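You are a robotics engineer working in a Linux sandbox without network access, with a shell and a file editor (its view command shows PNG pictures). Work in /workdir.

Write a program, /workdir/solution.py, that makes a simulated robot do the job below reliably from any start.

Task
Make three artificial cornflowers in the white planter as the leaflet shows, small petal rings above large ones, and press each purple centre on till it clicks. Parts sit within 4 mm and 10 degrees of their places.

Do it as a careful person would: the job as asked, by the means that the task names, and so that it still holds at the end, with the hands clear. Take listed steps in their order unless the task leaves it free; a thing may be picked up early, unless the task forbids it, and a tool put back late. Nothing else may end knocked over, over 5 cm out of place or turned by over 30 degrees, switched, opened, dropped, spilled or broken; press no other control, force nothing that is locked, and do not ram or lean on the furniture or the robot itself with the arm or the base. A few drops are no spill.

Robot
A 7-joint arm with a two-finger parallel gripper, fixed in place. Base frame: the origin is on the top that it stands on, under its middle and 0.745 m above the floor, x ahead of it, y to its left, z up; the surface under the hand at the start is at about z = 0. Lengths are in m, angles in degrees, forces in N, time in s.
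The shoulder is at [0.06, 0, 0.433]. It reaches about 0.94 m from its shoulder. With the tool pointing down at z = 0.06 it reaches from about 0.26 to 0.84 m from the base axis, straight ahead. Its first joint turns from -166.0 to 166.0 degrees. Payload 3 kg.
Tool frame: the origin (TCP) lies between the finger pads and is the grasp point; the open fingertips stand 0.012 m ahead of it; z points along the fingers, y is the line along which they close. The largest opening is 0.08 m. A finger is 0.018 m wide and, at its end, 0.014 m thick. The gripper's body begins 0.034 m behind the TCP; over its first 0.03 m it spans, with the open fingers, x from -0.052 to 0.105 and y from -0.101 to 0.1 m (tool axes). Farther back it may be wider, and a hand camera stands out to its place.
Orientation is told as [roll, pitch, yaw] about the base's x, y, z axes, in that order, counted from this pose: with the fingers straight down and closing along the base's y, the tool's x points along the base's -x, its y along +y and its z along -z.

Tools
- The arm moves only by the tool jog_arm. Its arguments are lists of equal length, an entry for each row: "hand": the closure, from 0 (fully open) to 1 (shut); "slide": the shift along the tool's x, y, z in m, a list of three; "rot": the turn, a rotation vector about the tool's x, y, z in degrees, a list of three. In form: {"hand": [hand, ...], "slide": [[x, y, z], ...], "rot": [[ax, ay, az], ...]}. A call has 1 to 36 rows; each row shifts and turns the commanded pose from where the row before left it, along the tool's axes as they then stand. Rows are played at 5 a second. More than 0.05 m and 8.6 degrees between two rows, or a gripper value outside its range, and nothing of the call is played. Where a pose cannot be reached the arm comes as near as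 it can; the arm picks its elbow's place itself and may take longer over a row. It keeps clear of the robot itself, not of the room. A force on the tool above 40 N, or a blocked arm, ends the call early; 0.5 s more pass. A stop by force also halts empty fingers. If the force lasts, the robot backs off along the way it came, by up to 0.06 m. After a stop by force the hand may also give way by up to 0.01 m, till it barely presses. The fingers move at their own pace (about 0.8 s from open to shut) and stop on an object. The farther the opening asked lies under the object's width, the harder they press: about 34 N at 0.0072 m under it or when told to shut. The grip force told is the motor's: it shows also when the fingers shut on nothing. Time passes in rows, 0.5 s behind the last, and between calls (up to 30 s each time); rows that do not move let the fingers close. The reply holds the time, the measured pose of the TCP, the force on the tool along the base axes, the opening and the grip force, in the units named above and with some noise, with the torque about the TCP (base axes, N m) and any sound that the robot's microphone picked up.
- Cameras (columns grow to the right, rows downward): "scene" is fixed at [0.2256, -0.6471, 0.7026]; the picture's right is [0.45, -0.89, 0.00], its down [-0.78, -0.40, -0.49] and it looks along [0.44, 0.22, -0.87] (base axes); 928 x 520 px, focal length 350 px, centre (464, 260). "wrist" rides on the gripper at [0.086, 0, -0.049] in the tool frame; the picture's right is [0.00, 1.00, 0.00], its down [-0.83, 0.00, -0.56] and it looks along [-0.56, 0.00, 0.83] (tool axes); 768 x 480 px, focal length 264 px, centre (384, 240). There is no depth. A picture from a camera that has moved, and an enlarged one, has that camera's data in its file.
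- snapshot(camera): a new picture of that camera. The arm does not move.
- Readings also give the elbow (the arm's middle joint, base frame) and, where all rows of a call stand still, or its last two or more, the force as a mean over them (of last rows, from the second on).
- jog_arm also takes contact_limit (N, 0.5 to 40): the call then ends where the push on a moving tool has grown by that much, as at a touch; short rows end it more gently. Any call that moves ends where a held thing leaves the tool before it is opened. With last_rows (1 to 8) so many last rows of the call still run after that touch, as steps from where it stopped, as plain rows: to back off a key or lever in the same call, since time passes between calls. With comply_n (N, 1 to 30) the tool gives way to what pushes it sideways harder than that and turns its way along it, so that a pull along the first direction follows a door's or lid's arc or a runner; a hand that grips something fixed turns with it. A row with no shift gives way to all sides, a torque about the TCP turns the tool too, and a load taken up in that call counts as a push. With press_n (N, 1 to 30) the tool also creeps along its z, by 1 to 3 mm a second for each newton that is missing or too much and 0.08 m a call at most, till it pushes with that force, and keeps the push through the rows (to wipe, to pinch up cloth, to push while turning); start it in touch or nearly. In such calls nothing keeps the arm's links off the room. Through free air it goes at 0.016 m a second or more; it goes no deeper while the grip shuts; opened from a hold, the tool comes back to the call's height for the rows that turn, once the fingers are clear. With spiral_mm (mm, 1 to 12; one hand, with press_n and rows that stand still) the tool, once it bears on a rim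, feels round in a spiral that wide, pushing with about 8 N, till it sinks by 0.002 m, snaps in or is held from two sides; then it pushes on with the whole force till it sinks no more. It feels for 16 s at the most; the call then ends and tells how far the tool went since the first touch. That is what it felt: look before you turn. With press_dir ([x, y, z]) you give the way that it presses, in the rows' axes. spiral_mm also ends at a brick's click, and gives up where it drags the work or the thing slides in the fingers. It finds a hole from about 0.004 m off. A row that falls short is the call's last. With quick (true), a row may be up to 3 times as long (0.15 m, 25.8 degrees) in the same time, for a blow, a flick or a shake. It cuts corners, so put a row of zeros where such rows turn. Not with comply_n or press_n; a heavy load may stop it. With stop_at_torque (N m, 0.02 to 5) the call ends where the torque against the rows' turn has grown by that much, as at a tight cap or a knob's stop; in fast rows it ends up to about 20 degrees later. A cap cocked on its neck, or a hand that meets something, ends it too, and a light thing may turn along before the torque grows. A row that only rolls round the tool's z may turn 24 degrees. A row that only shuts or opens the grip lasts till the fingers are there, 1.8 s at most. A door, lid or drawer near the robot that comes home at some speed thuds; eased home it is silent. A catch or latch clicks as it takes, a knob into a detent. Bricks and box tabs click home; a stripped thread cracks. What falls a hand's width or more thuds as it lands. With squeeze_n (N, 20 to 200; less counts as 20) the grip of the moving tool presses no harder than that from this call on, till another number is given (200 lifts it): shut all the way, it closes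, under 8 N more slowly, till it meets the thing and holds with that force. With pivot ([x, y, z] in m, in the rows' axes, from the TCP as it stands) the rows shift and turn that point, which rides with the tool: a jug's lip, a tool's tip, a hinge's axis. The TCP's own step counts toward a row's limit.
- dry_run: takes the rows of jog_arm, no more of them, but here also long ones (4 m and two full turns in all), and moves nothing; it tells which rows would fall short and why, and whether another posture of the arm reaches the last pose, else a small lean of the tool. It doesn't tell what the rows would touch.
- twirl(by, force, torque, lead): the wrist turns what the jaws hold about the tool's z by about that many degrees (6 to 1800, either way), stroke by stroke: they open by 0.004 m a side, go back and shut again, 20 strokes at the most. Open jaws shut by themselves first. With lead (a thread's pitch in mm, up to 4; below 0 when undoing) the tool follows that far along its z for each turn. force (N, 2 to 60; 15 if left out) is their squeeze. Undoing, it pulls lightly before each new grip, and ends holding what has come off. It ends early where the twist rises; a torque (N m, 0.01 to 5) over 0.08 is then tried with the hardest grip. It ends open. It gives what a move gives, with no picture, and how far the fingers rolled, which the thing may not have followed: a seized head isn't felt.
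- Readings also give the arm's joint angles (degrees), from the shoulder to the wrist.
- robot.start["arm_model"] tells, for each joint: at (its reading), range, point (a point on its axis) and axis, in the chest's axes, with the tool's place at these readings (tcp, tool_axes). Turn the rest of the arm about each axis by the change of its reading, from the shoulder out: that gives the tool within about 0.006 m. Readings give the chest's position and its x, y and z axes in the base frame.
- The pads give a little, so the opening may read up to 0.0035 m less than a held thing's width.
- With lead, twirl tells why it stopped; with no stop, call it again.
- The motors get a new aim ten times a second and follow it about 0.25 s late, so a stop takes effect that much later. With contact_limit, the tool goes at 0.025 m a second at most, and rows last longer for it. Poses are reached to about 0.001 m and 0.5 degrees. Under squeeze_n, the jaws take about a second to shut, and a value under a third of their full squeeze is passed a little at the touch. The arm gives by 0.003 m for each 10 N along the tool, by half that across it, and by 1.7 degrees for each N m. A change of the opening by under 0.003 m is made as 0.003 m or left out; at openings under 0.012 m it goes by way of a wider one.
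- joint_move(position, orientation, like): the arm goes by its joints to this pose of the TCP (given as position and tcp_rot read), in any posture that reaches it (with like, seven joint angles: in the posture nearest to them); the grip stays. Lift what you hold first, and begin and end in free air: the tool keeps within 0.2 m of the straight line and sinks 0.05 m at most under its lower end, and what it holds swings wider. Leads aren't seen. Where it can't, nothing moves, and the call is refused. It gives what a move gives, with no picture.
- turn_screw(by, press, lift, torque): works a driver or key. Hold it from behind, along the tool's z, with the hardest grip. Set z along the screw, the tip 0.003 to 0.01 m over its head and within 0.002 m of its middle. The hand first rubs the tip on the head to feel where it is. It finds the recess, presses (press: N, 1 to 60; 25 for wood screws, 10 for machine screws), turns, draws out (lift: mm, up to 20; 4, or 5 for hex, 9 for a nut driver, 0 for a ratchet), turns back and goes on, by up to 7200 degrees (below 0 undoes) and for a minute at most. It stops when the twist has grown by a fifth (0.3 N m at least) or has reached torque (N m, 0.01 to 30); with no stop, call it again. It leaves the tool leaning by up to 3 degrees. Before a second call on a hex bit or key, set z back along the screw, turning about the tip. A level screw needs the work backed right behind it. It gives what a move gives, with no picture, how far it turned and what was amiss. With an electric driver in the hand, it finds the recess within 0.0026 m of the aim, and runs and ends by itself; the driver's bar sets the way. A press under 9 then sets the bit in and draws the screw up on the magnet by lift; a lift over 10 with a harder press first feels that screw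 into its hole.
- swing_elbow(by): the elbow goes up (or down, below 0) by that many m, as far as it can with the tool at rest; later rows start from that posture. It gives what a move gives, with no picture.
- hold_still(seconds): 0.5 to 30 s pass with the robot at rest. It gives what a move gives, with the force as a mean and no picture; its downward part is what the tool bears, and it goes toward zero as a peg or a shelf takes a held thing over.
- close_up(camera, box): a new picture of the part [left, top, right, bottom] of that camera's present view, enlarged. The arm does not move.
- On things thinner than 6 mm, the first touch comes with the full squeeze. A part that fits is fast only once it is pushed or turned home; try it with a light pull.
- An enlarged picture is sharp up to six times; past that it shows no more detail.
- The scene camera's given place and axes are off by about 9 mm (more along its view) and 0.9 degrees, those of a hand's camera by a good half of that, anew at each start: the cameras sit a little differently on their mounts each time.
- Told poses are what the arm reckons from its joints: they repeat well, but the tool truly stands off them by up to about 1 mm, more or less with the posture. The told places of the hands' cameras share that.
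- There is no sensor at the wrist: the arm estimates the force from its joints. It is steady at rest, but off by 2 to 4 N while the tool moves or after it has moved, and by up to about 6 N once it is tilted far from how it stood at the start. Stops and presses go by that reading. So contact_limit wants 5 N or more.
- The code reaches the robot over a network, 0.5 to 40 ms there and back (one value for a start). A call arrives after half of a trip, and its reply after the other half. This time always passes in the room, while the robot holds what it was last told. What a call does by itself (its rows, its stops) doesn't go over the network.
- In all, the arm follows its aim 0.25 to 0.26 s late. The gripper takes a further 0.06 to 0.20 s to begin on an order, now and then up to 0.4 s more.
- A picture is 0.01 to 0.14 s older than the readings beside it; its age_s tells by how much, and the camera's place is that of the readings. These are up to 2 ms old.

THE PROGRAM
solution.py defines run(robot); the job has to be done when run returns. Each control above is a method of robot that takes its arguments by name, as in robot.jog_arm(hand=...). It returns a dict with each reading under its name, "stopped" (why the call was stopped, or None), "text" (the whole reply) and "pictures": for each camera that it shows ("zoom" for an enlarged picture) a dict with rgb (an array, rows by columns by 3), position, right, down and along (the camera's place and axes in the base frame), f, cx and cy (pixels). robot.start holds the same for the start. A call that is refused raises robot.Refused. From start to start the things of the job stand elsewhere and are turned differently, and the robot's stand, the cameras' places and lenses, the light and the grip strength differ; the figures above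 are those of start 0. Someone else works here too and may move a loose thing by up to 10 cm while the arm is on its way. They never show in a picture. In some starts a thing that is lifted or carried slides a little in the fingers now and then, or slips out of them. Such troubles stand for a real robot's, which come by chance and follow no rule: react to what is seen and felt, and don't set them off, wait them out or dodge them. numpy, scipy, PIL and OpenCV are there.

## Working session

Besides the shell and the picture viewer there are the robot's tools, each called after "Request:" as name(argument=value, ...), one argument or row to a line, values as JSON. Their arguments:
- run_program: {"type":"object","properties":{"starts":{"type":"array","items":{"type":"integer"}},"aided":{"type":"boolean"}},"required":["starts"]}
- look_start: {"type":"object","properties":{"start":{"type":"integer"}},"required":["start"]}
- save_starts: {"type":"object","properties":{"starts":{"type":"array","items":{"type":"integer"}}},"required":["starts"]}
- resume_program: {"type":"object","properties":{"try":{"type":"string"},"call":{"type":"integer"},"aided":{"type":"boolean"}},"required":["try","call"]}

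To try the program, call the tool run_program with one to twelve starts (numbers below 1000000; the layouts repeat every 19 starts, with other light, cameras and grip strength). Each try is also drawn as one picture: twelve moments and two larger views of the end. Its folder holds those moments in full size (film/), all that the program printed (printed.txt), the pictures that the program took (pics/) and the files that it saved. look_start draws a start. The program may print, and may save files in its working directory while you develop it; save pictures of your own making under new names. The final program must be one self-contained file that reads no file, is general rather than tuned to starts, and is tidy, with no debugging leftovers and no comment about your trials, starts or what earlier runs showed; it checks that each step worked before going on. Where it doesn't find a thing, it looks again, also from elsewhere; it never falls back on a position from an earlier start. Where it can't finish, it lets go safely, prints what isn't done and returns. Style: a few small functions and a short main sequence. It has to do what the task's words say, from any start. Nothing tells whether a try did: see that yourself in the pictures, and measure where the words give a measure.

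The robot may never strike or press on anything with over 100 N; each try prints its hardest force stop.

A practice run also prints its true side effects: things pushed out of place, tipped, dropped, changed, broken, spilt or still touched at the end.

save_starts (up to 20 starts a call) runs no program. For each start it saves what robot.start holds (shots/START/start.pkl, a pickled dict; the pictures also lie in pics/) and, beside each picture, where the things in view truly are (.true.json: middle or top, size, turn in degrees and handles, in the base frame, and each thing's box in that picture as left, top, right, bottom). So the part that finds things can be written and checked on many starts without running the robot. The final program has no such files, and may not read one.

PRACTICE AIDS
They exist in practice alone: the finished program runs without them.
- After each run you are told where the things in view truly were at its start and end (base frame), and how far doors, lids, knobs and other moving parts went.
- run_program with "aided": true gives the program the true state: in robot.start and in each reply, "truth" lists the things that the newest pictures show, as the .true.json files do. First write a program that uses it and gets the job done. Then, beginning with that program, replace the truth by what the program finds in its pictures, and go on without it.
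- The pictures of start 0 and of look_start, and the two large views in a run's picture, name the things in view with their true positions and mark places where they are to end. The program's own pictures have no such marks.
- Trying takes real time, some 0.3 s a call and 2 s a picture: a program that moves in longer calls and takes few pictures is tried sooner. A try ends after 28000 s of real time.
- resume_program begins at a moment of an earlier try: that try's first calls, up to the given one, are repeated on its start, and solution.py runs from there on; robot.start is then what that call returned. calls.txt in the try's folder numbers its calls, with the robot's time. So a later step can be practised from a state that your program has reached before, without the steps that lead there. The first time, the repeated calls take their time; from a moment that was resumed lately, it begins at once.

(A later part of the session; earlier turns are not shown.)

```bash
cd /workdir; cat p2.py p3.py
```

```text
# ---------------------------------------------------------------- the arm

class Trouble(Exception):
    """A step went wrong and has to be begun anew."""


def hand_boxes(opening):
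    """Opposite corners, in the tool frame, of both fingertips, both fingers, palm, back, camera and wrist."""
    w = opening / 2
    return np.array([[(-.009, w, -.012), (.009, w + .014, .012)], [(-.009, -w - .014, -.012), (.009, -w, .012)],
                     [(-.01, w, -.036), (.01, w + .028, -.012)], [(-.01, -w - .028, -.036), (.01, -w, -.012)],
                     [(-.028, -.104, -.12), (.028, .104, -.036)], [(-.054, -.035, -.1), (0, .035, -.036)],
                     [(0, -.024, -.11), (.106, .024, -.035)], [(-.075, -.075, -.33), (.075, .075, -.11)]])


def lowest(tool, boxes):
    return tool.p[2] + (boxes * tool.R[2]).min(1).sum(1).min()


def wrist_of(tool):
    """Where the wrist joint is: behind the hand and to the side of the base."""
    z = tool.R[:, 2]
    return tool.p - .21 * z + .088 * unit(np.cross(z, np.cross((SHOULDER - tool.p) * [1, 1, 0], z)))


def clearance(tool, opening, points):
    """The least gap between the points and the hand or the wrist joint."""
    boxes, local = hand_boxes(opening), (points[:, None] - tool.p) @ tool.R
    gaps = np.linalg.norm(np.maximum(np.maximum(boxes[:, 0] - local, local - boxes[:, 1]), 0), axis=2)
    return min(gaps.min(), np.linalg.norm(points - wrist_of(tool), axis=1).min() - .055)


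def facing(tool, point, least=4):
    """The tool's pose shifted on the level till the camera sees the point well, clear of the fingers."""
    eye = tool.p + tool.R @ CAMERA
    x, _, z = tool.R.T @ (point - eye)
    angle = np.clip(np.arctan2(-x, z), np.radians(least), np.radians(40))
    ray = tool.R @ [-np.sin(angle), 0, np.cos(angle)]
    return shifted(tool, point - eye - ray * (point[2] - eye[2]) / ray[2])


def looking_down(tool):
    """The tool's pose with the fingers turned to within 40 degrees of straight down."""
    over = np.radians(max(140 - tilt(tool.R), 0))
    return Pose(tool.p, Rotation.from_rotvec(over * unit(np.cross(UP, tool.R[:, 2]))).as_matrix() @ tool.R)


class Arm:
    def __init__(self, robot):
        self.robot, self.reading, self.model = robot, robot.start, robot.start['arm_model']
        self.closure, self.mount, self.clicked = 0., np.zeros(6), False
        self.part = self.held = None

    @property
    def pose(self):
        return Pose(np.array(self.reading['position'], float), tool_axes(self.reading['tcp_rot']))

    def forward(self, joints):
        pose = Pose(np.array(self.robot.start['chest position'], float), np.eye(3))
        turns = Rotation.from_rotvec(np.array(self.model['axis']) * (joints - self.model['at'])[:, None], degrees=True)
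        for R, point in zip(turns.as_matrix(), np.array(self.model['point'])):
            pose = compose(pose, Pose(point - R @ point, R))
        return compose(pose, Pose(np.array(self.model['tcp']), np.array(self.model['tool_axes']).T))

    def joints_for(self, tool):
        """Joint angles for the pose with the elbow up and the forearm unrolled, or None if it is not well within reach."""
        def miss(q):
            pose, over = self.forward(q), q[6] - np.clip(q[6], low[6] + 7, high[6] - 7)
            return np.r_[(pose.p - tool.p) / MM, 100 * (pose.R - tool.R).ravel(), q[2] / 40, q[4] / 120, over]
        if np.linalg.norm(wrist_of(tool) - SHOULDER) > .73:
            return None
        bearing, (low, high) = heading(tool.p - SHOULDER), np.array(self.model['range']).T
        roll = (bearing - heading(tool.R[:, 1]) + 270 - (low[6] + high[6]) / 2) % 360 - 180 + (low[6] + high[6]) / 2
        solved = least_squares(miss, [bearing, 20, 0, 130, 0, 40, roll], method='lm', max_nfev=300)
        q = solved.x
        if np.abs(solved.fun[:12]).max() < .5 and (q > low + 3).all() and (q < high - 2).all() and abs(q[2]) < 28 and q[3] > 31:
            return q

    def note(self, reading):
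        self.reading = reading
        self.clicked |= any(line.startswith('heard') and ('snap' in line or 'click' in line) for line in reading['text'].split('\n'))
        if self.part and (reading['width'] < min(.4 * self.part.hold.width * MM, .002) or 'left the tool' in reading['text']):
            name, self.part = self.part.name, None
            raise Trouble(f'the {name} slipped out of the fingers')

    def follow(self, poses, **options):
        """Moves the tool through the poses, one in each row; tells whether it went all the way."""
        steps = [compose(inverse(a), b) for a, b in zip([self.pose] + poses, poses)]
        slide, rot = np.round([[s.p, Rotation.from_matrix(s.R).as_rotvec(degrees=True)] for s in steps], 8).swapaxes(0, 1).tolist()
        for k in range(0, len(steps), 36):
            rows = slice(k, k + 36)
            self.note(self.robot.jog_arm(hand=[self.closure] * len(rot[rows]), slide=slide[rows], rot=rot[rows], **options))
            if self.reading['stopped']:
                return False
        return np.linalg.norm(self.pose.p - poses[-1].p) < .006

    def go(self, goal, step=.04, rest=1, **options):
        return self.follow(between(self.pose, goal, step) + [goal] * rest, **options)

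    def creep(self, goal, step=.003, limit=7):
        """Moves slowly and stops at a touch."""
        return self.go(goal, step, rest=0, contact_limit=limit)

    def settle(self, goal, point=(0, 0, 0)):
        """Corrects the last millimetre, so that the point of the tool frame is where the goal has it."""
        for _ in range(3):
            error = goal.p + goal.R @ point - self.pose.p - self.pose.R @ point
            if np.linalg.norm(error) > .3 * MM:
                self.go(shifted(self.pose, error), .002)

    def grip(self, opening):
        self.closure = float(np.clip(1 - opening / .08, 0, 1))
        self.note(self.robot.jog_arm(hand=[self.closure] * 2, slide=[[0, 0, 0]] * 2, rot=[[0, 0, 0]] * 2, squeeze_n=20))

    def wait(self):
        self.note(self.robot.hold_still(seconds=.5))

    def swing(self, goal, splits=2):
        """Goes by the joints through free air, in halves if the whole way is refused."""
        joints = self.joints_for(goal)
        if joints is None:
            raise Trouble('a pose is out of reach')
        angles = Rotation.from_matrix(goal.R @ np.diag([-1., 1., -1.])).as_euler('xyz', degrees=True)
        try:
            self.note(self.robot.joint_move(position=goal.p.tolist(), orientation=angles.tolist(), like=joints.tolist()))
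        except self.robot.Refused as refusal:
            if not splits:
                raise Trouble(str(refusal))
            half = self.forward((joints + self.reading['joint angles']) / 2)
            self.swing(self.above(half, min(self.underside(self.pose), self.underside(goal))), splits - 1)
            self.swing(goal, splits - 1)
        if self.reading['stopped']:
            raise Trouble('the arm was stopped on its way')

    def underside(self, tool):
        """The height of the lowest point of the hand and of what it holds."""
        low = lowest(tool, hand_boxes(.08))
        return min(low, surface(self.part, compose(tool, self.held))[:, 2].min()) if self.part else low

    def above(self, tool, level):
        """The tool's pose raised till all is over the level, and drawn toward mid reach as far as the arm needs it."""
        tool = shifted(tool, max(level - self.underside(tool), 0) * UP)
        out = (tool.p - SHOULDER) * [1, 1, 0]
        for share in np.linspace(0, 1, 13):
            pose = shifted(tool, share * (.52 * unit(out) - out))
            if self.joints_for(pose) is not None:
                return pose
        return tool

    def travel(self, goal, level):
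        """Rises over the level, crosses, and stops over the goal."""
        if self.underside(self.pose) < level - .005:
            self.go(self.above(self.pose, level), rest=0)
        goal = self.above(goal, level)
        if np.linalg.norm(goal.p - self.pose.p) < .15 and np.trace(goal.R.T @ self.pose.R) > 2.9:
            self.go(goal, .02)
        else:
            self.swing(goal)

    def zoom(self, box):
        return View(self.robot.close_up(camera='wrist', box=list(map(float, box)))['pictures']['zoom'], self.mount)

    def look(self, points, margin):
        """A picture of the hand's camera, enlarged to just take in the points and the margin round them."""
        axes, size = self.pose.R @ CAMERA_AXES, np.array([384., 240.])
        d = (points - self.pose.p - self.pose.R @ CAMERA) @ axes - self.mount[:3]
        d[:, 2] = np.maximum(d[:, 2], .02)
        low, high = (size + 264 * (d[:, :2] - margin) / d[:, 2:]).min(0), (size + 264 * (d[:, :2] + margin) / d[:, 2:]).max(0)
        half = size * np.clip(((high - low) / 2 / size).max(), 1 / 6, .99)
        middle = np.clip((low + high) / 2, half, 2 * size - half)
        return self.zoom(np.r_[middle - half, middle + half])

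    def measure(self, shape, guess, reach, turn):
        """Fits the shape to two pictures, taken from either side of where the tool stands."""
        stand, views = self.pose, []
        for side in (-1, 1):
            self.go(shifted(stand, side * STEREO * stand.R[:, 1]), .02, rest=2)
            views.append(self.look(surface(shape, guess), max(reach) * MM + .004))
        return fit(shape, guess, views, reach, turn)


# ---------------------------------------------------------------- finding things

STATIONS = [Pose(np.array([x, y, .36]), tool_axes([0, pitch, yaw])) for x, y, yaw, pitch in (
    (.42, -.38, 90, 12), (.64, -.37, 90, 12), (.66, -.32, -80, 10), (.46, -.33, -90, 10), (.25, -.36, -80, 10),
    (.28, -.38, 90, 8), (.22, -.44, 100, -12), (.1, -.38, 90, 8), (.04, -.44, 80, -12))]
SURVEY_LEVEL = .29
# The room behind the work, where the leaflet leans, and the robot's own foot.
FIXTURES = np.vstack([grid(np.arange(.26, .77, .02), np.arange(0, .31, .02)) @ [[1, 0, 0], [0, .5, .866]] + [0, -.2, 0],
                      [(.11 * np.cos(t), .11 * np.sin(t), z) for t, z in grid(np.arange(0, 6.3, .2), np.arange(0, .4, .03))]])


def find_planter(view):
    """The three sockets of the dark bed in a white rim that the view shows, from left (-x) to right."""
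    px = 2 * MM
    x, y = np.meshgrid(np.arange(-70, 71) * px, np.arange(-20, 21) * px)
    model = (np.abs(x) > .133) | (np.abs(y) > .033) | (np.hypot((x + PITCH / 2) % PITCH - PITCH / 2, y) < .008)
    light, best = np.log(view.rgb.mean(2) + 10), (.4, None)
    square = np.stack(np.meshgrid(np.arange(-190, 191) * px, np.arange(-150, 151) * px, [0.]), -1)[:, :, 0]
    for yaw in range(-90, 90, 2):
        plane = square @ rotation([0, 0, yaw]).T + [*TABLE.mean(0)[:2], SOCKET_HEIGHT]
        _, score, _, (i, j) = cv2.minMaxLoc(cv2.matchTemplate(view.sample(light, plane), model.astype('f4'), cv2.TM_CCOEFF_NORMED))
        if score > best[0]:
            best = score, plane[j + 20, i + 70] + np.outer([-PITCH, 0, PITCH], rotation([0, 0, yaw])[:, 0])
    return best[1]


def sight_sockets(arm, sockets, stands, level):
    """(view, socket's number, direction in the camera) for each socket seen from each stand over the planter."""
    sights = []
    for yaw, pitch, height in stands:
        arm.travel(Pose(sockets[1] + height * UP, tool_axes([0, pitch, yaw])), level)
        arm.wait()
        view = arm.look(sockets, .03)
        for i, socket in enumerate(sockets):
            rough = fit(SOCKET, upright(socket), [view], [24, 24, .01], [.01] * 3).pose
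            pose, met = refine(SOCKET, rough, [view], rough, [.02] * 3 + [1e-4] * 3)
            if met > .7:
                sights.append((view, i, unit(pose.p - view.eye) @ view.axes))
    return sights


def calibrate(arm, sockets):
    """Measures how the camera sits on the hand, and the sockets with it; None if the pictures disagree."""
    arm.mount = np.zeros(6)
    stands = [(135, 0, .15), (80, 25, .2), (40, -20, .16), (10, 25, .15), (-30, 0, .2), (-60, 30, .15), (-100, 0, .15)]
    sights = sight_sockets(arm, sockets, stands, .185)

    def miss(x):
        R = Rotation.from_rotvec(x[3:6]).as_matrix()
        return np.concatenate([np.cross(v.axes @ R @ d, x[6 + 3 * i:9 + 3 * i] - v.eye - v.axes @ x[:3]) for v, i, d in sights]) / MM
    if len(sights) >= 14:
        solved = least_squares(miss, np.r_[np.zeros(6), sockets.ravel()], x_scale=MM, loss='soft_l1', f_scale=.2)
        if np.sort(np.abs(solved.fun))[-3] < .8:
            arm.mount = solved.x[:6]
            return solved.x[6:].reshape(3, 3)


def locate_planter(arm, bench):
    """Looks for the planter from one station after the other; the first time, it measures the camera on it too."""
    for stand in STATIONS:
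        arm.travel(stand, max(bench.level(), SURVEY_LEVEL))
        arm.wait()
        sockets = find_planter(arm.zoom([4, 2, 764, 477]))
        if sockets is not None and bench.sockets is None:
            sockets = calibrate(arm, sockets)
        elif sockets is not None:
            sockets[:, 2], view = bench.sockets[:, 2], arm.look(sockets, .04)
            fits = [fit(SOCKET, upright(socket), [view], [7, 7, .01], [.01] * 3) for socket in sockets]
            sockets = np.array([f.pose.p if f.score > .4 else socket for f, socket in zip(fits, sockets)])
            moved = np.median(np.linalg.norm(sockets - bench.sockets, axis=1)) > .0025
            sockets = sockets.mean(0) + np.outer([-PITCH, 0, PITCH], unit(sockets[2] - sockets[0])) if moved else bench.sockets
        if sockets is not None:
            bench.sockets = sockets
            return
    raise Trouble('the planter is not to be seen')


def in_planter(points, sockets):
    """Which points lie in the planter or in the room that its flowers take."""
    local = (points - sockets[1]) @ rotation([0, 0, heading(sockets[2] - sockets[0])])
    x, y, z = np.abs(local[..., 0]), np.abs(local[..., 1]), local[..., 2]
    off = np.hypot(np.minimum(x, np.abs(x - PITCH)), y)
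    return (x < .14) & (y < .04) & (points[..., 2] < BED) | (off < .009) | (off < .05) & (z > .024)


def unhidden(view, things):
    """255 at the view's pixels that none of the things, each a set of points, covers; else 0."""
    free = np.full(view.rgb.shape[:2], 255, 'u1')
    for points in things:
        if view.sees(points, -200).all():
            cv2.fillConvexPoly(free, cv2.convexHull(view.pixels(points).astype('i4')), 0)
    return cv2.erode(free, np.ones((5, 5)))


def carve(views, bench):
    """Blobs of space that have a part's colour in the views from all round and are no known part, the largest first."""
    colours, known = ('bright green', 'yellow', 'blue', 'pink', 'purple'), [surface(*part) for part in bench.known()]
    planter = np.vstack([bench.rim(), bench.rim() * [1, 1, 0]])
    maps = [np.dstack([cv2.dilate(255 * view.mask(c), np.ones((3, 3))) for c in colours]
                      + [unhidden(view, known), unhidden(view, known + [planter])]).astype('u1') for view in views]
    floor = np.stack(np.meshgrid(*[np.arange(a, b, CELL) for a, b in TABLE.T[:2]], [0.]), -1)[:, :, 0]
    heights, solid, blobs = np.arange(*TABLE[:, 2], CELL), [], []
    for z in heights:
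        cells, votes, count = floor + z * UP, 0, 0
        for view, layers in zip(views, maps):
            ray, shown = cells - view.eye, view.sample(layers, cells)
            seen = view.sees(cells) & (np.hypot(ray[..., 0], ray[..., 1]) < -1.6 * ray[..., 2]) & (shown[..., -1 if z < BED else -2] > 0)
            votes, count = votes + seen[..., None] * shown[..., :-2] / 255, count + seen[..., None]
        solid.append((votes > np.maximum(.72 * count, 2.2)) & ~in_planter(cells, bench.sockets)[..., None])
    for k, colour in enumerate(colours):
        labels, _ = ndimage.label(np.array(solid)[..., k], np.ones((3, 3, 3)))
        for layer, row, column in ndimage.value_indices(labels, ignore_value=0).values():
            if len(layer) >= 15 and heights[layer.min()] < .1:
                blobs.append(Blob(colour.split()[-1], floor[row, column] + heights[layer, None] * UP))
    return sorted(blobs, key=lambda blob: -len(blob.points))


def on_board(pose):
    return tilt(pose.R) < 8 and abs(pose.p[2] - BOARD) < .004


def turn_reach(shape):
    """How far a standing part may be turned from its guess, in degrees: stems lean in their rail, leaves point."""
    return [4, 4, .5] if shape in (SHORT, LONG) else [1.5, 1.5, 8 if shape.blade else .5]


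def likeness(shape, pose, views, shifts=np.zeros((1, 3)), gap=1.6 * MM):
    """How well the shape, shifted in each way, matches the nearest views that show all of it; and those views."""
    points = surface(shape, pose)
    near = sorted((v for v in views if v.sees(points).all()), key=lambda v: np.linalg.norm(v.eye - pose.p))[:6]
    return sum(match(shape, pose, near, shifts, gap)) / 2 if len(near) > 1 else np.zeros(1), near


def standing_part(blob, views):
    """The part that stands upright on its board where the blob is, or None."""
    middle, found = np.median(blob.points, 0), [(.4, None)]
    yaw = heading(np.linalg.svd(blob.points[:, :2] - middle[:2], full_matrices=False)[2][0])
    guess, shifts = upright([*middle[:2], BOARD], yaw), grid(*[np.arange(-16, 17, 1.6)] * 2, [0]) * MM
    for shape in (s for s in SHAPES if s.pieces[-1][0] == blob.colour):
        score, near = likeness(shape, guess, views, shifts, 2 * MM)
        if score.max() > .25:
            pose = shifted(guess, shifts[score.argmax()])
            pose = refine(shape, pose, near, pose, [.002, .002, .0003, *np.radians(turn_reach(shape)) / 2])[0]
            found.append((likeness(shape, pose, near)[0][0] * (1.08 if shape is LONG else 1), Part(shape, pose)))
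    return max(found, key=lambda f: f[0])[1]


def swarm(shape, blob, views, known, rng, count=2400):
    """Poses that keep the shape inside its colour in all views, bred from random ones through the blob."""
    local, maps = surface(shape, upright([0, 0, 0])), []
    middle = local.mean(0)
    local = rng.permutation(local - middle)[:90]
    for view in views:
        mask, scale = view.mask(shape.pieces[-1][0]), MM * view.f / np.linalg.norm(view.eye - blob.points[0])
        away = cv2.distanceTransform((mask < .5).astype('u1'), cv2.DIST_L2, 3) / scale
        maps.append((cv2.GaussianBlur(mask, (0, 0), scale) + 2 * np.exp(-away / 10)) / 3 * np.where(unhidden(view, known), 1, .6).astype('f4'))
    turns = Rotation.from_quat(rng.normal(size=(count, 4)))
    p, R, best = rng.choice(blob.points, count) - turns.apply(rng.choice(local, count)), turns.as_matrix(), np.full(count, -np.inf)
    for step in np.geomspace(.01, .0006, 60):
        new_p = p + step * rng.normal(size=p.shape)
        new_R = Rotation.from_rotvec(step / np.abs(local).max() * rng.normal(size=p.shape)).as_matrix() @ R
        points = new_p[:, None] + local @ new_R.swapaxes(1, 2)
        score = np.mean([v.sample(m, points).mean(1) for v, m in zip(views, maps)], 0) + 30 * np.minimum(points[..., 2].min(1), 0)
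        better = score > best
        p[better], R[better], best[better] = new_p[better], new_R[better], score[better]
        keep = np.argsort(-best)[:max(int(.93 * len(best)), 100)]
        p, R, best = p[keep], R[keep], best[keep]
    return [Pose(a - b @ middle, b) for a, b in zip(p, R)]


def lying_fit(shape, blob, views, known):
    """The shape's best fit to the blob's views in any orientation."""
    rng, shifts, half = np.random.default_rng(0), grid(*[range(-4, 5, 2)] * 3) * MM, height_of(shape) / 2

    def scored(pose, turn=np.zeros(3)):
        R = pose.R @ Rotation.from_rotvec(turn).as_matrix()
        pose = Pose(along(pose, half) - half * R[:, 2], R)
        score = sum(match(shape, pose, views, shifts, 1.6 * MM))
        return score.max(), shifted(pose, shifts[score.argmax()])
    tries = [scored(pose) for pose in swarm(shape, blob, views, known, rng)]
    for angle in np.array([.006, .005, .004, .003, .002]) / max(2 * half, .02):
        tries = sorted(tries, key=lambda t: -t[0])[:12]
        tries += [scored(pose, angle * rng.normal(size=3)) for _, pose in tries for _ in range(6)]
    poses = [pose for _, pose in sorted(tries, key=lambda t: -t[0])[:4]]
    poses += [scored(pose, [np.pi, 0, 0])[1] for pose in poses[:2]]
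    return max((fit(shape, pose, views, [3] * 3, [20, 20, 20 if shape.blade else .5]) for pose in poses), key=lambda f: f.score)


def close_views(arm, bench, points, margin):
    """Enlarged pictures of the points from all sides that the arm reaches."""
    middle, level, views = np.median(points, 0), bench.level(), []
    for yaw in (150, 90, 30, -30, -90, -150):
        stand = facing(Pose(middle * [1, 1, 0] + (level + .02) * UP, tool_axes([0, 0, yaw])), middle, 26)
        if arm.joints_for(stand) is not None and clearance(stand, .08, FIXTURES) > .01:
            arm.travel(stand, level)
            arm.wait()
            views.append(arm.look(points, margin))
    return views


def lying_part(arm, bench, shape, blobs):
    """Looks closely at the blobs that might be the shape, and gives the part or None."""
    size = np.ptp(surface(shape, upright([0, 0, 0])), axis=0).max()
    blobs = [(b, np.ptp(b.points[:, :2], axis=0).max()) for b in blobs if b.colour == shape.pieces[-1][0]]
    for blob, extent in [(b, extent) for b, extent in blobs if extent < 1.5 * size + .03][:4]:
        views = close_views(arm, bench, blob.points, .015 + .7 * max(size - extent, 0))
        found = len(views) > 1 and lying_fit(shape, blob, views, [surface(*part) for part in bench.known()])
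        if found and found.score > .37:
            axis = found.pose.R[:, 2]
            return Part(shape, found.pose if shape.blade else Pose(found.pose.p, rotation([0, tilt(found.pose.R), heading(axis)])))


def survey(arm, bench):
    """Finds all loose parts anew: first those on the boards, then any that are still missing."""
    views = []
    for stand in STATIONS:
        arm.travel(stand, max(bench.level(), SURVEY_LEVEL))
        arm.wait()
        views += [arm.zoom([0, 40, 416, 300]), arm.zoom([352, 40, 768, 300])]
    bench.parts = [part for part in bench.parts if on_board(part.pose) and likeness(*part, views)[0][0] > .4]
    for blob in carve(views, bench):
        if all(np.linalg.norm(surface(*part) - np.median(blob.points, 0), axis=1).min() > .016 for part in bench.parts):
            bench.parts += filter(None, [standing_part(blob, views)])
    for shape in bench.missing():
        bench.parts += filter(None, [lying_part(arm, bench, shape, carve(views, bench))])
```

```bash
cd /workdir; cat p4.py
```

```text
# ---------------------------------------------------------------- planning

class Bench:
    """What is known of the table: the sockets, each flower's parts so far, and the loose parts."""

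    def __init__(self):
        self.sockets, self.stacks, self.parts = None, ([], [], []), []

    def yaw(self):
        return heading(self.sockets[2] - self.sockets[0])

    def missing(self):
        """The shapes that are neither mounted nor known to lie anywhere."""
        known = [part.shape for part in self.known()]
        return [shape for shape in SHAPES for _ in range([s for _, s in STEPS].count(shape) - known.count(shape))]

    def seat(self, k, place, shape):
        """Where the shape belongs as the part with that number in flower k."""
        stack, height = self.stacks[k], 0
        if place == 1:
            height = stack[0].seat * MM
        elif place > 1:
            height = height_of(stack[0]) - CUP_DEPTH + sum(s.seat for s in stack[2:place]) * MM
        return upright(self.sockets[k] + (height - SOCKET_DEPTH) * UP, self.yaw() + LEAF_TURNS[k] * bool(shape.blade))

    def flower(self, k):
        return [Part(shape, self.seat(k, place, shape)) for place, shape in enumerate(self.stacks[k])]

    def post(self, k):
        """What the next part of flower k goes on, as a shape with its origin at the top, where it should be."""
        parts = self.flower(k)
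        if not parts:
            return Part(SOCKET, upright(self.sockets[k]))
        carrier, last = parts[0 if len(parts) < 3 else 2], parts[-1]
        top = upright(along(carrier.pose, height_of(carrier.shape)))
        if len(parts) < 3:
            return Part(STEM_TIP, top)
        drop = (top.p[2] - last.pose.p[2]) / MM
        pieces = [(colour, [(z - drop, r) for z, r in profile]) for colour, profile in last.shape.pieces]
        if len(parts) > 3:
            hub, pin = last.shape.seat - drop, [(z - height_of(CUP) / MM, r) for z, r in CUP.pieces[0][1][-3:]]
            pieces[0] = ('green', [(hub - 4, 6.17), (hub, 6.17), (hub, pin[0][1])] + pin)
        return Part(Shape('pin', pieces), top)

    def known(self, skip=None):
        """All parts but the loose one or the flower to skip."""
        return [p for p in self.parts if p is not skip] + [p for k in range(3) if k is not skip for p in self.flower(k)]

    def rim(self):
        sides = grid(np.arange(-.14, .141, .01), [-.04, .04], [.004]), grid([-.14, .14], np.arange(-.03, .031, .01), [.004])
        return self.sockets[1] + np.vstack(sides) @ rotation([0, 0, self.yaw()]).T

    def obstacles(self, skip=None):
        walls = [self.rim() * [1, 1, share] for share in (.2, .4, .6, .8, 1)]
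        return np.vstack([FIXTURES] + walls + [surface(*part) for part in self.known(skip)])

    def level(self):
        """A height that clears all parts."""
        return max([.1] + [along(pose, height_of(shape))[2] for shape, pose in self.known()]) + .035


def holding(hold, pitch, ahead):
    """A part's pose in the tool frame when it is gripped with that pitch."""
    axes = rotation(hold.turn) @ tool_axes([0, pitch, 0])
    return inverse(Pose(np.array([hold.out, 0, hold.height]) * MM - ahead * axes[:, 2], axes))


def opening_for(shape):
    return min(shape.hold.width + (30 if shape.hold.width > 20 else 18), 80) * MM


def best_spin(arm, pose, held, spins, opening, obstacles, sweep, ground=0):
    """(cost, pose spun about its axis) for which the hand has most room at the poses of its sweep and reaches them."""
    options, near = [(np.inf, None)], obstacles[np.linalg.norm(obstacles - pose.p, axis=1) < .36]
    for spin in spins:
        tools = sweep(compose(spun(pose, spin), inverse(held)))
        room = min(clearance(tool, opening, near) for tool in tools) if lowest(tools[0], hand_boxes(opening)) > ground else 0
        joints = [arm.joints_for(tool) for tool in tools[:2]] if room > .002 else [None]
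        if all(q is not None for q in joints):
            strain = abs(joints[0][6] + 45) / 300 + abs(joints[0][4]) / 60 + max(50 - joints[0][3], 0) ** 2 / 60
            options.append((max(.018 - room, 0) / .005 + strain, spun(pose, spin)))
    return min(options, key=lambda option: option[0])


def spins_of(shape):
    return range(0, 360, 180 if shape.blade else 15)


def plan_hold(arm, bench, k, shape, pose, held):
    """(cost, spun pose) for holding the shape at that pose on flower k, coming from above and leaving backward."""
    return best_spin(arm, pose, held, spins_of(shape), opening_for(shape), bench.obstacles(k),
                     lambda tool: [tool, shifted(tool, .07 * UP), backed(tool, .03)])


def tool_on_flower(arm, bench, k, point, held):
    """The tool's pose for working on the centre of flower k, with the held pose at the point."""
    pose = plan_hold(arm, bench, k, CENTRE, upright(point), held)[1]
    if pose is None:
        raise Trouble('there is no room for the hand')
    return compose(pose, inverse(held))


def plan_mount(arm, bench, k, shape, held):
    last = Pose(bench.post(k).pose.p - shape.depth * MM * UP, bench.seat(k, len(bench.stacks[k]), shape).R)
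    return plan_hold(arm, bench, k, shape, last, held)


def grips(part):
    """(cost, shape with its hold, pose in the hand) for the ways to grip a part as it stands or lies."""
    shape, hold, lean = part.shape, part.shape.hold, tilt(part.pose.R)
    ways = [(abs(more) / 4, hold, hold.pitch + more) for more in (0, 8, -8, 16, 24, 28, 32, 36, 40)] if lean < 8 or shape.blade else []
    if lean > 8 and shape.blade:
        blades = [Hold(22, 3, 5.5, 0, 24, (side, 39, 180)) for side in (-90, 90)]
        ways += [(4 + abs(pitch) / 8, blade, pitch) for blade in blades for pitch in range(-45, 46, 15)]
    elif lean > 8:
        lower = (0, 15, 30) if shape in (SHORT, LONG) else (0,)
        ways = [(abs(less) / 10 + abs(lean - less) / 20 + down / 15 + (side < 0), hold._replace(height=hold.height - down), side * (lean - less))
                for less in range(-40, 51, 10) for down in lower for side in (1, -1)]
    for cost, hold, pitch in sorted(ways):
        for ahead in np.linspace(hold.ahead, 9.7, 1 if on_board(part.pose) else 7):
            yield cost + (ahead - hold.ahead) / 3, shape._replace(hold=hold), holding(hold, pitch, ahead * MM)


def plan_fetch(arm, bench, k, part):
    """The shape with its hold, its spun pose and its pose in the hand, for which both taking and mounting it go well."""
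    def sweep(tool):
        return [tool] + [shifted(backed(tool, HOVER), side * STEREO * tool.R[:, 1]) for side in (-1, 1)]
    obstacles, best = bench.obstacles(part), (np.inf, None, None, None)
    ground = .001 if on_board(part.pose) else surface(*part)[:, 2].min() + .0003
    for cost, shape, held in grips(part):
        if cost < best[0]:
            more, pose = best_spin(arm, part.pose, held, spins_of(shape), opening_for(shape), obstacles, sweep, ground)
            if cost + more < best[0]:
                best = min(best, (cost + more + plan_mount(arm, bench, k, shape, held)[0], shape, pose, held), key=lambda b: b[0])
    return best[1:]


def cheapest(arm, options):
    """Of options (cost, tool poses, ...), the cheapest whose poses the arm reaches, without its cost."""
    for option in sorted(options, key=lambda option: option[0]):
        if all(arm.joints_for(tool) is not None for tool in option[1]):
            return option[1:]
    raise Trouble('there is no room for the hand')


def plan_grab(arm, bench, part):
    """Tool poses, before and at the grip, and an opening that get the fingers round a part; an upturned ring goes by its hub."""
    points, obstacles, options = surface(*part), bench.obstacles(part), []
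    upturned = part.shape.hold.width > 20 and tilt(part.pose.R) > 135
    middle = along(part.pose, 0 if upturned else .4 * height_of(part.shape))
    bottom = middle[2] - .0032 if upturned else points[:, 2].min() + .0008
    for yaw, pitch in grid(range(0, 360, 15), (-45, 45) if upturned else range(-45, 61, 15)):
        tool = backed(Pose(middle, tool_axes([0, pitch, yaw])), .009)
        tool = shifted(tool, (bottom - lowest(tool, hand_boxes(0)[:1])) * UP)
        local = (points - tool.p) @ tool.R
        across = np.r_[0, local[(np.abs(local[:, 0]) < .012) & (local[:, 2] < .014), 1]]
        tool, opening = shifted(tool, (across.min() + across.max()) / 2 * tool.R[:, 1]), np.ptp(across) + .012
        room = min(clearance(backed(tool, back), opening, obstacles) for back in (0, .03, HOVER))
        if opening < .08 and room > .002:
            options.append((max(.015 - room, 0) / .004 + abs(pitch) / 30 + opening / .02, [backed(tool, HOVER), tool], opening))
    return cheapest(arm, options)


def plan_set_down(arm, bench):
    """A tool pose that rests the held part on the free table before the planter, no longer upside down."""
    obstacles, options = bench.obstacles(), []
    tree = cKDTree(obstacles)
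    for x, y, yaw, pitch in grid([.38, .43, .48], [-.5, -.46], range(0, 360, 30), range(-45, 46, 15)):
        tool = Pose(np.array([x, y, 0]), tool_axes([0, pitch, yaw]))
        tool = shifted(tool, -arm.underside(tool) * UP)
        pose = compose(tool, arm.held)
        points = surface(arm.part, pose)
        if clearance(tool, .08, obstacles) > .015 and points[:, 1].min() > TABLE[0, 1] + .03:
            drop = points[:, 2].min() + .3 * points[:, 2].mean()
            options.append((drop / .004 + max(tilt(pose.R) - 95, 0) / 4 - min(tree.query(points)[0].min(), .1) / .02, [tool]))
    return cheapest(arm, options)[0][0]


def plan_push(arm, bench, k, now, goal):
    """Tool poses from above to the end of a push on a blade that turns flower k's leaves from now to the goal."""
    others = [surface(*part) for part in bench.flower(k) if part.shape is not LEAF]
    obstacles, blades, options = np.vstack([bench.obstacles(k)] + others), surface(LEAF, goal), []
    for side, swing, pitch in grid((-1, 1), range(-90, 91, 15), (45, 60, 75, 90)):
        push = side * np.sign(now.R[:, 1] @ goal.R[:, 0]) * goal.R[:, 1]
        end = backed(Pose(goal.p + goal.R @ [side * .029, 0, .023] - .04 * push, tool_axes([0, pitch, heading(-push) + swing])), .012)
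        for _ in range(12):
            end = shifted(end, min(clearance(end, 0, blades), .01) * push)
        start = shifted(end, -.025 * push)
        way = [shifted(backed(start, .05), rise * UP) for rise in (.2, .13, .06, 0)] + [start, end]
        room = min(clearance(tool, 0, obstacles) for tool in way)
        if room > .002:
            options.append((max(.012 - room, 0) / .003 + abs(swing) / 20 + pitch / 30, way))
    return cheapest(arm, options)[0]


def low_way(arm, bench, goal):
    """Poses that bring the held part to the goal, turning as the joints would and rising no sooner than needed."""
    start, obstacles, way = arm.pose, bench.obstacles(), []
    points, tree, end = surface(arm.part, arm.held), cKDTree(obstacles), arm.joints_for(goal)
    if end is None:
        raise Trouble('a pose is out of reach')

    def clear(tool):
        near = min(clearance(tool, arm.reading['width'], obstacles), tree.query(tool.p + points @ tool.R.T)[0].min())
        return near > .02 and arm.underside(tool) > .035
    for share, joints in zip(np.linspace(0, 1, 16), np.linspace(arm.reading['joint angles'], end, 16)):
        tool = Pose(start.p + share * (goal.p - start.p), arm.forward(joints).R)
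        tool = shifted(tool, (bench.level() - arm.underside(tool)) * UP)
        while tool.p[2] > start.p[2] and clear(shifted(tool, -.01 * UP)):
            tool = shifted(tool, -.01 * UP)
        way.append(tool)
    heights = np.maximum.accumulate([max(tool.p[2], start.p[2]) for tool in way])[1:]
    way = [start] + [Pose(np.r_[tool.p[:2], z], tool.R) for tool, z in zip(way, heights)] + [goal]
    return [pose for a, b in zip(way, way[1:]) for pose in between(a, b, .016)]


# ---------------------------------------------------------------- the job

def approach(arm, goal):
    if not arm.creep(goal, .02, 10):
        raise Trouble('the hand met something on its way')


def close_on(arm, tool):
    """Brings the open fingers to the pose, feeling for what is in their way, shuts them and gives their width."""
    approach(arm, backed(tool, .03))
    arm.settle(backed(tool, .03))
    if arm.creep(backed(tool, .004)) and arm.creep(tool, .001):
        arm.settle(tool)
    else:
        arm.go(backed(arm.pose, .001))
    if np.linalg.norm(arm.pose.p - tool.p) > .005:
        raise Trouble('the fingers met something')
    arm.grip(0)
    return arm.reading['width']


def lift(arm, bench, part, shape, held, way):
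    bench.parts, arm.part, arm.held = [p for p in bench.parts if p is not part], shape, held
    if not arm.creep(shifted(arm.pose, .03 * way), .004, 10):
        raise Trouble(f'the {shape.name} does not come off')


def let_go(arm, opening):
    arm.part = None
    arm.grip(opening)
    arm.wait()
    arm.creep(backed(arm.pose, .025), .005, 12)


def set_down(arm, bench):
    tool = plan_set_down(arm, bench)
    arm.travel(tool, bench.level())
    approach(arm, shifted(tool, .02 * UP))
    arm.creep(shifted(tool, .001 * UP))
    let_go(arm, min(np.ptp(surface(arm.part, arm.held)[:, 1]) + .02, .08))


def move_clear(arm, bench, part):
    """Lays a part that cannot be mounted from where it lies on the free table."""
    (hover, tool), opening = plan_grab(arm, bench, part)
    arm.grip(opening)
    arm.travel(hover, bench.level())
    approach(arm, hover)
    width = close_on(arm, tool)
    shape = part.shape._replace(hold=part.shape.hold._replace(width=max(width / MM, 1.5)))
    lift(arm, bench, part, shape, compose(inverse(arm.pose), part.pose), -tool.R[:, 2])
    arm.go(hover, .01)
    set_down(arm, bench)


def fetch(arm, bench, k, shape):
    """Takes a part of that shape: a fallen one first, else the one nearest to the planter."""
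    parts = [part for part in bench.parts if part.shape is shape]
    if not parts:
        raise Trouble(f'no {shape.name} is to be seen')
    part = min(parts, key=lambda p: on_board(p.pose) + np.linalg.norm(p.pose.p - bench.sockets[1]))
    gripped, guess, held = plan_fetch(arm, bench, k, part)
    if guess is None:
        move_clear(arm, bench, part)
        raise Trouble(f'the {shape.name} lay awkwardly and had to be moved')
    hover, width = backed(compose(guess, inverse(held)), HOVER), gripped.hold.width * MM
    arm.grip(opening_for(gripped))
    arm.travel(hover, bench.level())
    approach(arm, hover)
    room = ([10, 10, 2], turn_reach(shape)) if on_board(guess) else ([5] * 3, [4, 4, 4 if shape.blade else .5])
    found = arm.measure(shape, guess, *room)
    if found.score < .37:
        raise Trouble(f'the {shape.name} is not where it was')
    if abs(close_on(arm, compose(found.pose, inverse(held))) - width) > min(.0045, .6 * width):
        raise Trouble(f'the {shape.name} is not gripped well')
    x, _, z = compose(inverse(arm.pose), found.pose).p
    lift(arm, bench, part, gripped, Pose(np.array([x, held.p[1], z]), held.R), found.pose.R[:, 2] if on_board(guess) else UP)


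def check_hold(arm):
    """Measures where the part sits in the fingers now, for it may have slid."""
    arm.wait()
    guess, hold = compose(arm.pose, arm.held), arm.part.hold
    view = arm.look(surface(arm.part, guess), .018)
    reach, turn = ([4, 2, 9], [5, 8, .5]) if hold.width > 20 else ([5] * 3, [8] * 3) if hold.out else ([1.4, 1, 21], [2, 4, .5])
    stayed, slid = (fit(arm.part, guess, [view], r, turn) for r in (np.minimum(reach, 1.6), reach))
    found = slid if slid.score > stayed.score + .05 else stayed
    if found.score > .3:
        arm.held = compose(inverse(arm.pose), found.pose)


def mount(arm, bench, k, nudge):
    """Threads the held part onto its post, or into its socket, stands the flower straight, and lets go."""
    shape, post, last = arm.part, bench.post(k), plan_mount(arm, bench, k, arm.part, arm.held)[1]
    if last is None:
        set_down(arm, bench)
        raise Trouble(f'the {shape.name} has to be gripped anew')

    def tool_at(foot):
        return compose(Pose(foot, last.R), inverse(arm.held))
    lookout = arm.above(looking_down(tool_at(post.pose.p + .035 * UP)), bench.level())
    lookout = arm.above(facing(lookout, post.pose.p), bench.level())
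    arm.follow(low_way(arm, bench, lookout))
    arm.travel(lookout, bench.level())
    check_hold(arm)
    found = arm.measure(*post, [12, 12, 3], [.1] * 3 if post.shape is SOCKET else [3, 3, .5])
    if found.score < .4 or np.linalg.norm(found.pose.p - post.pose.p) > .011:
        raise Trouble('the flower is not where it was')
    tip = found.pose.p + last.R @ nudge
    arm.travel(tool_at(tip), bench.level())
    approach(arm, tool_at(tip + .012 * UP))
    check_hold(arm)
    arm.creep(tool_at(tip + .003 * UP))
    arm.settle(tool_at(tip + .003 * UP), arm.held.p)
    arm.creep(tool_at(tip - shape.depth * MM * UP), .0015, 6)
    check_hold(arm)
    foot = compose(arm.pose, arm.held).p
    if not .55 * shape.depth * MM < tip[2] - foot[2] < (SOCKET_DEPTH + .002 if post.shape is SOCKET else 1):
        raise Trouble(f'the {shape.name} did not go on')
    if post.shape is not SOCKET:
        arm.creep(shifted(arm.pose, (post.pose.p - foot) * [1, 1, 0] + .0003 * UP), .0015)
    let_go(arm, opening_for(shape) - .006)


def seated(arm, bench, k, shape, place):
    """Looks from above whether the shape sits in that place of flower k; gives its pose or None."""
    seat = bench.seat(k, place, shape)
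    if not place:
        shape, seat = STEM_TIP, upright(along(seat, height_of(shape)))
    level = max(bench.level(), seat.p[2] + height_of(shape) + .03)
    near = np.linalg.norm(arm.pose.p[:2] - seat.p[:2]) < .03 and tilt(arm.pose.R) > 140
    arm.travel(facing(arm.above(Pose(seat.p, arm.pose.R if near else tool_axes([0, 0, bench.yaw() + 90])), level), seat.p), level)
    found = arm.measure(shape, seat, [9, 9, 6], [4, 4, 20 if shape.blade else .5])
    if found.score > .38 and abs(found.pose.p[2] - seat.p[2]) < .0035:
        return found.pose


def press(arm, bench, k, centre):
    """Presses the centre with the shut fingertips, harder each time, till it clicks."""
    top = along(centre, height_of(CENTRE))
    tool = tool_on_flower(arm, bench, k, top, Pose(np.array([0, 0, .012]), tool_axes([0, 0, 0])))
    arm.grip(0)
    arm.travel(tool, max(bench.level(), top[2] + .03))
    approach(arm, shifted(tool, .005 * UP))
    arm.clicked = False
    for limit in (10, 15, 20, 26, 32):
        arm.settle(shifted(tool, .002 * UP))
        arm.creep(shifted(tool, -.014 * UP), .001, limit)
        arm.go(shifted(arm.pose, (tool.p[2] + .002 - arm.pose.p[2]) * UP), .002)
        if arm.clicked:
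            return
    raise Trouble('the centre does not click')


def add_part(arm, bench, attempt, k, shape):
    """One step of the leaflet; after a trouble it goes on from wherever the part has got to."""
    place = len(bench.stacks[k])
    pose = attempt and not arm.part and seated(arm, bench, k, shape, place)
    if not pose and not arm.part:
        if attempt:
            survey(arm, bench)
        fetch(arm, bench, k, shape)
    if not pose:
        mount(arm, bench, k, NUDGES[attempt])
        pose = seated(arm, bench, k, shape, place)
    if not pose:
        raise Trouble(f'the {shape.name} is not in its place')
    if shape is CENTRE:
        press(arm, bench, k, pose)
    bench.stacks[k].append(shape)


def turn_leaves(arm, bench, attempt):
    """Checks which way all leaves point, and pushes back a pair that has been turned."""
    seats, turns = [bench.seat(k, 1, LEAF) for k in range(3)], np.arange(-90, 90, 1.5)
    views = close_views(arm, bench, np.vstack([surface(LEAF, seat) for seat in seats]), .02)
    for k, seat in enumerate(seats):
        shifts = grid(*[(-.0015, 0, .0015)] * 2, [0])
        error = turns[np.argmax([sum(match(LEAF, spun(seat, turn), views, shifts, 1.6 * MM)).max() for turn in turns])]
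        if abs(error) > 5:
            *way, end = plan_push(arm, bench, k, spun(seat, error), spun(seat, error - np.clip(error, -25, 25)))
            arm.grip(0)
            arm.travel(way[0], bench.level())
            for goal in way:
                approach(arm, goal)
            arm.settle(way[-1])
            arm.creep(end, .002, 10)
            for goal in way[::-1]:
                arm.creep(goal, .01, 10)
            raise Trouble('a pair of leaves had been turned')


def straighten(arm, bench, attempt, k):
    """Checks that flower k stands upright, and if not draws it there by its centre, for stem and cup have play."""
    pose, held = seated(arm, bench, k, CENTRE, len(bench.stacks[k]) - 1), holding(CENTRE.hold, 0, CENTRE.hold.ahead * MM)
    if not pose:
        raise Trouble('a centre is not in its place')
    if np.linalg.norm(along(pose, .008)[:2] - bench.sockets[k][:2]) > .0018 + .0002 * attempt:
        tool = tool_on_flower(arm, bench, k, along(pose, .013) - .013 * UP, held)
        arm.grip(opening_for(CENTRE) - .006)
        arm.travel(tool, bench.level())
        close_on(arm, tool)
        arm.creep(Pose(np.r_[bench.sockets[k][:2], tool.p[2]], tool.R), .001)
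        let_go(arm, opening_for(CENTRE) - .006)
        raise Trouble('a flower was leaning')


def look_round(arm, bench, attempt):
    if not attempt:
        locate_planter(arm, bench)
    survey(arm, bench)


def leave(arm, bench, attempt):
    if arm.part:
        set_down(arm, bench)
    arm.travel(STATIONS[0], max(bench.level(), SURVEY_LEVEL))


def withdraw(arm):
    """Takes the hand up out of whatever it was doing."""
    if not arm.part:
        arm.grip(min(arm.reading['width'] + .02, .08))
    arm.creep(shifted(arm.pose, .05 * UP), .005, 12)


def persist(arm, bench, task, step, *args):
    """Does a step till it goes through without trouble, looking for the planter anew before each repeat."""
    for attempt in range(len(NUDGES)):
        try:
            if attempt:
                withdraw(arm)
                locate_planter(arm, bench)
            step(arm, bench, attempt, *args)
            return True
        except Trouble as trouble:
            print(f'{task}: {trouble}.')
    print(f'Not done: {task}, and what depends on it.')
    return False


def run(robot):
    arm, bench = Arm(robot), Bench()
    if persist(arm, bench, 'Finding the parts', look_round) and all(
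            persist(arm, bench, f'Adding the {shape.name} to flower {k + 1}', add_part, k, shape) for k, shape in STEPS):
        persist(arm, bench, 'Checking the leaves', turn_leaves)
        for k in range(3):
            persist(arm, bench, f'Checking flower {k + 1}', straighten, k)
    persist(arm, bench, 'Clearing the hand', leave)
```

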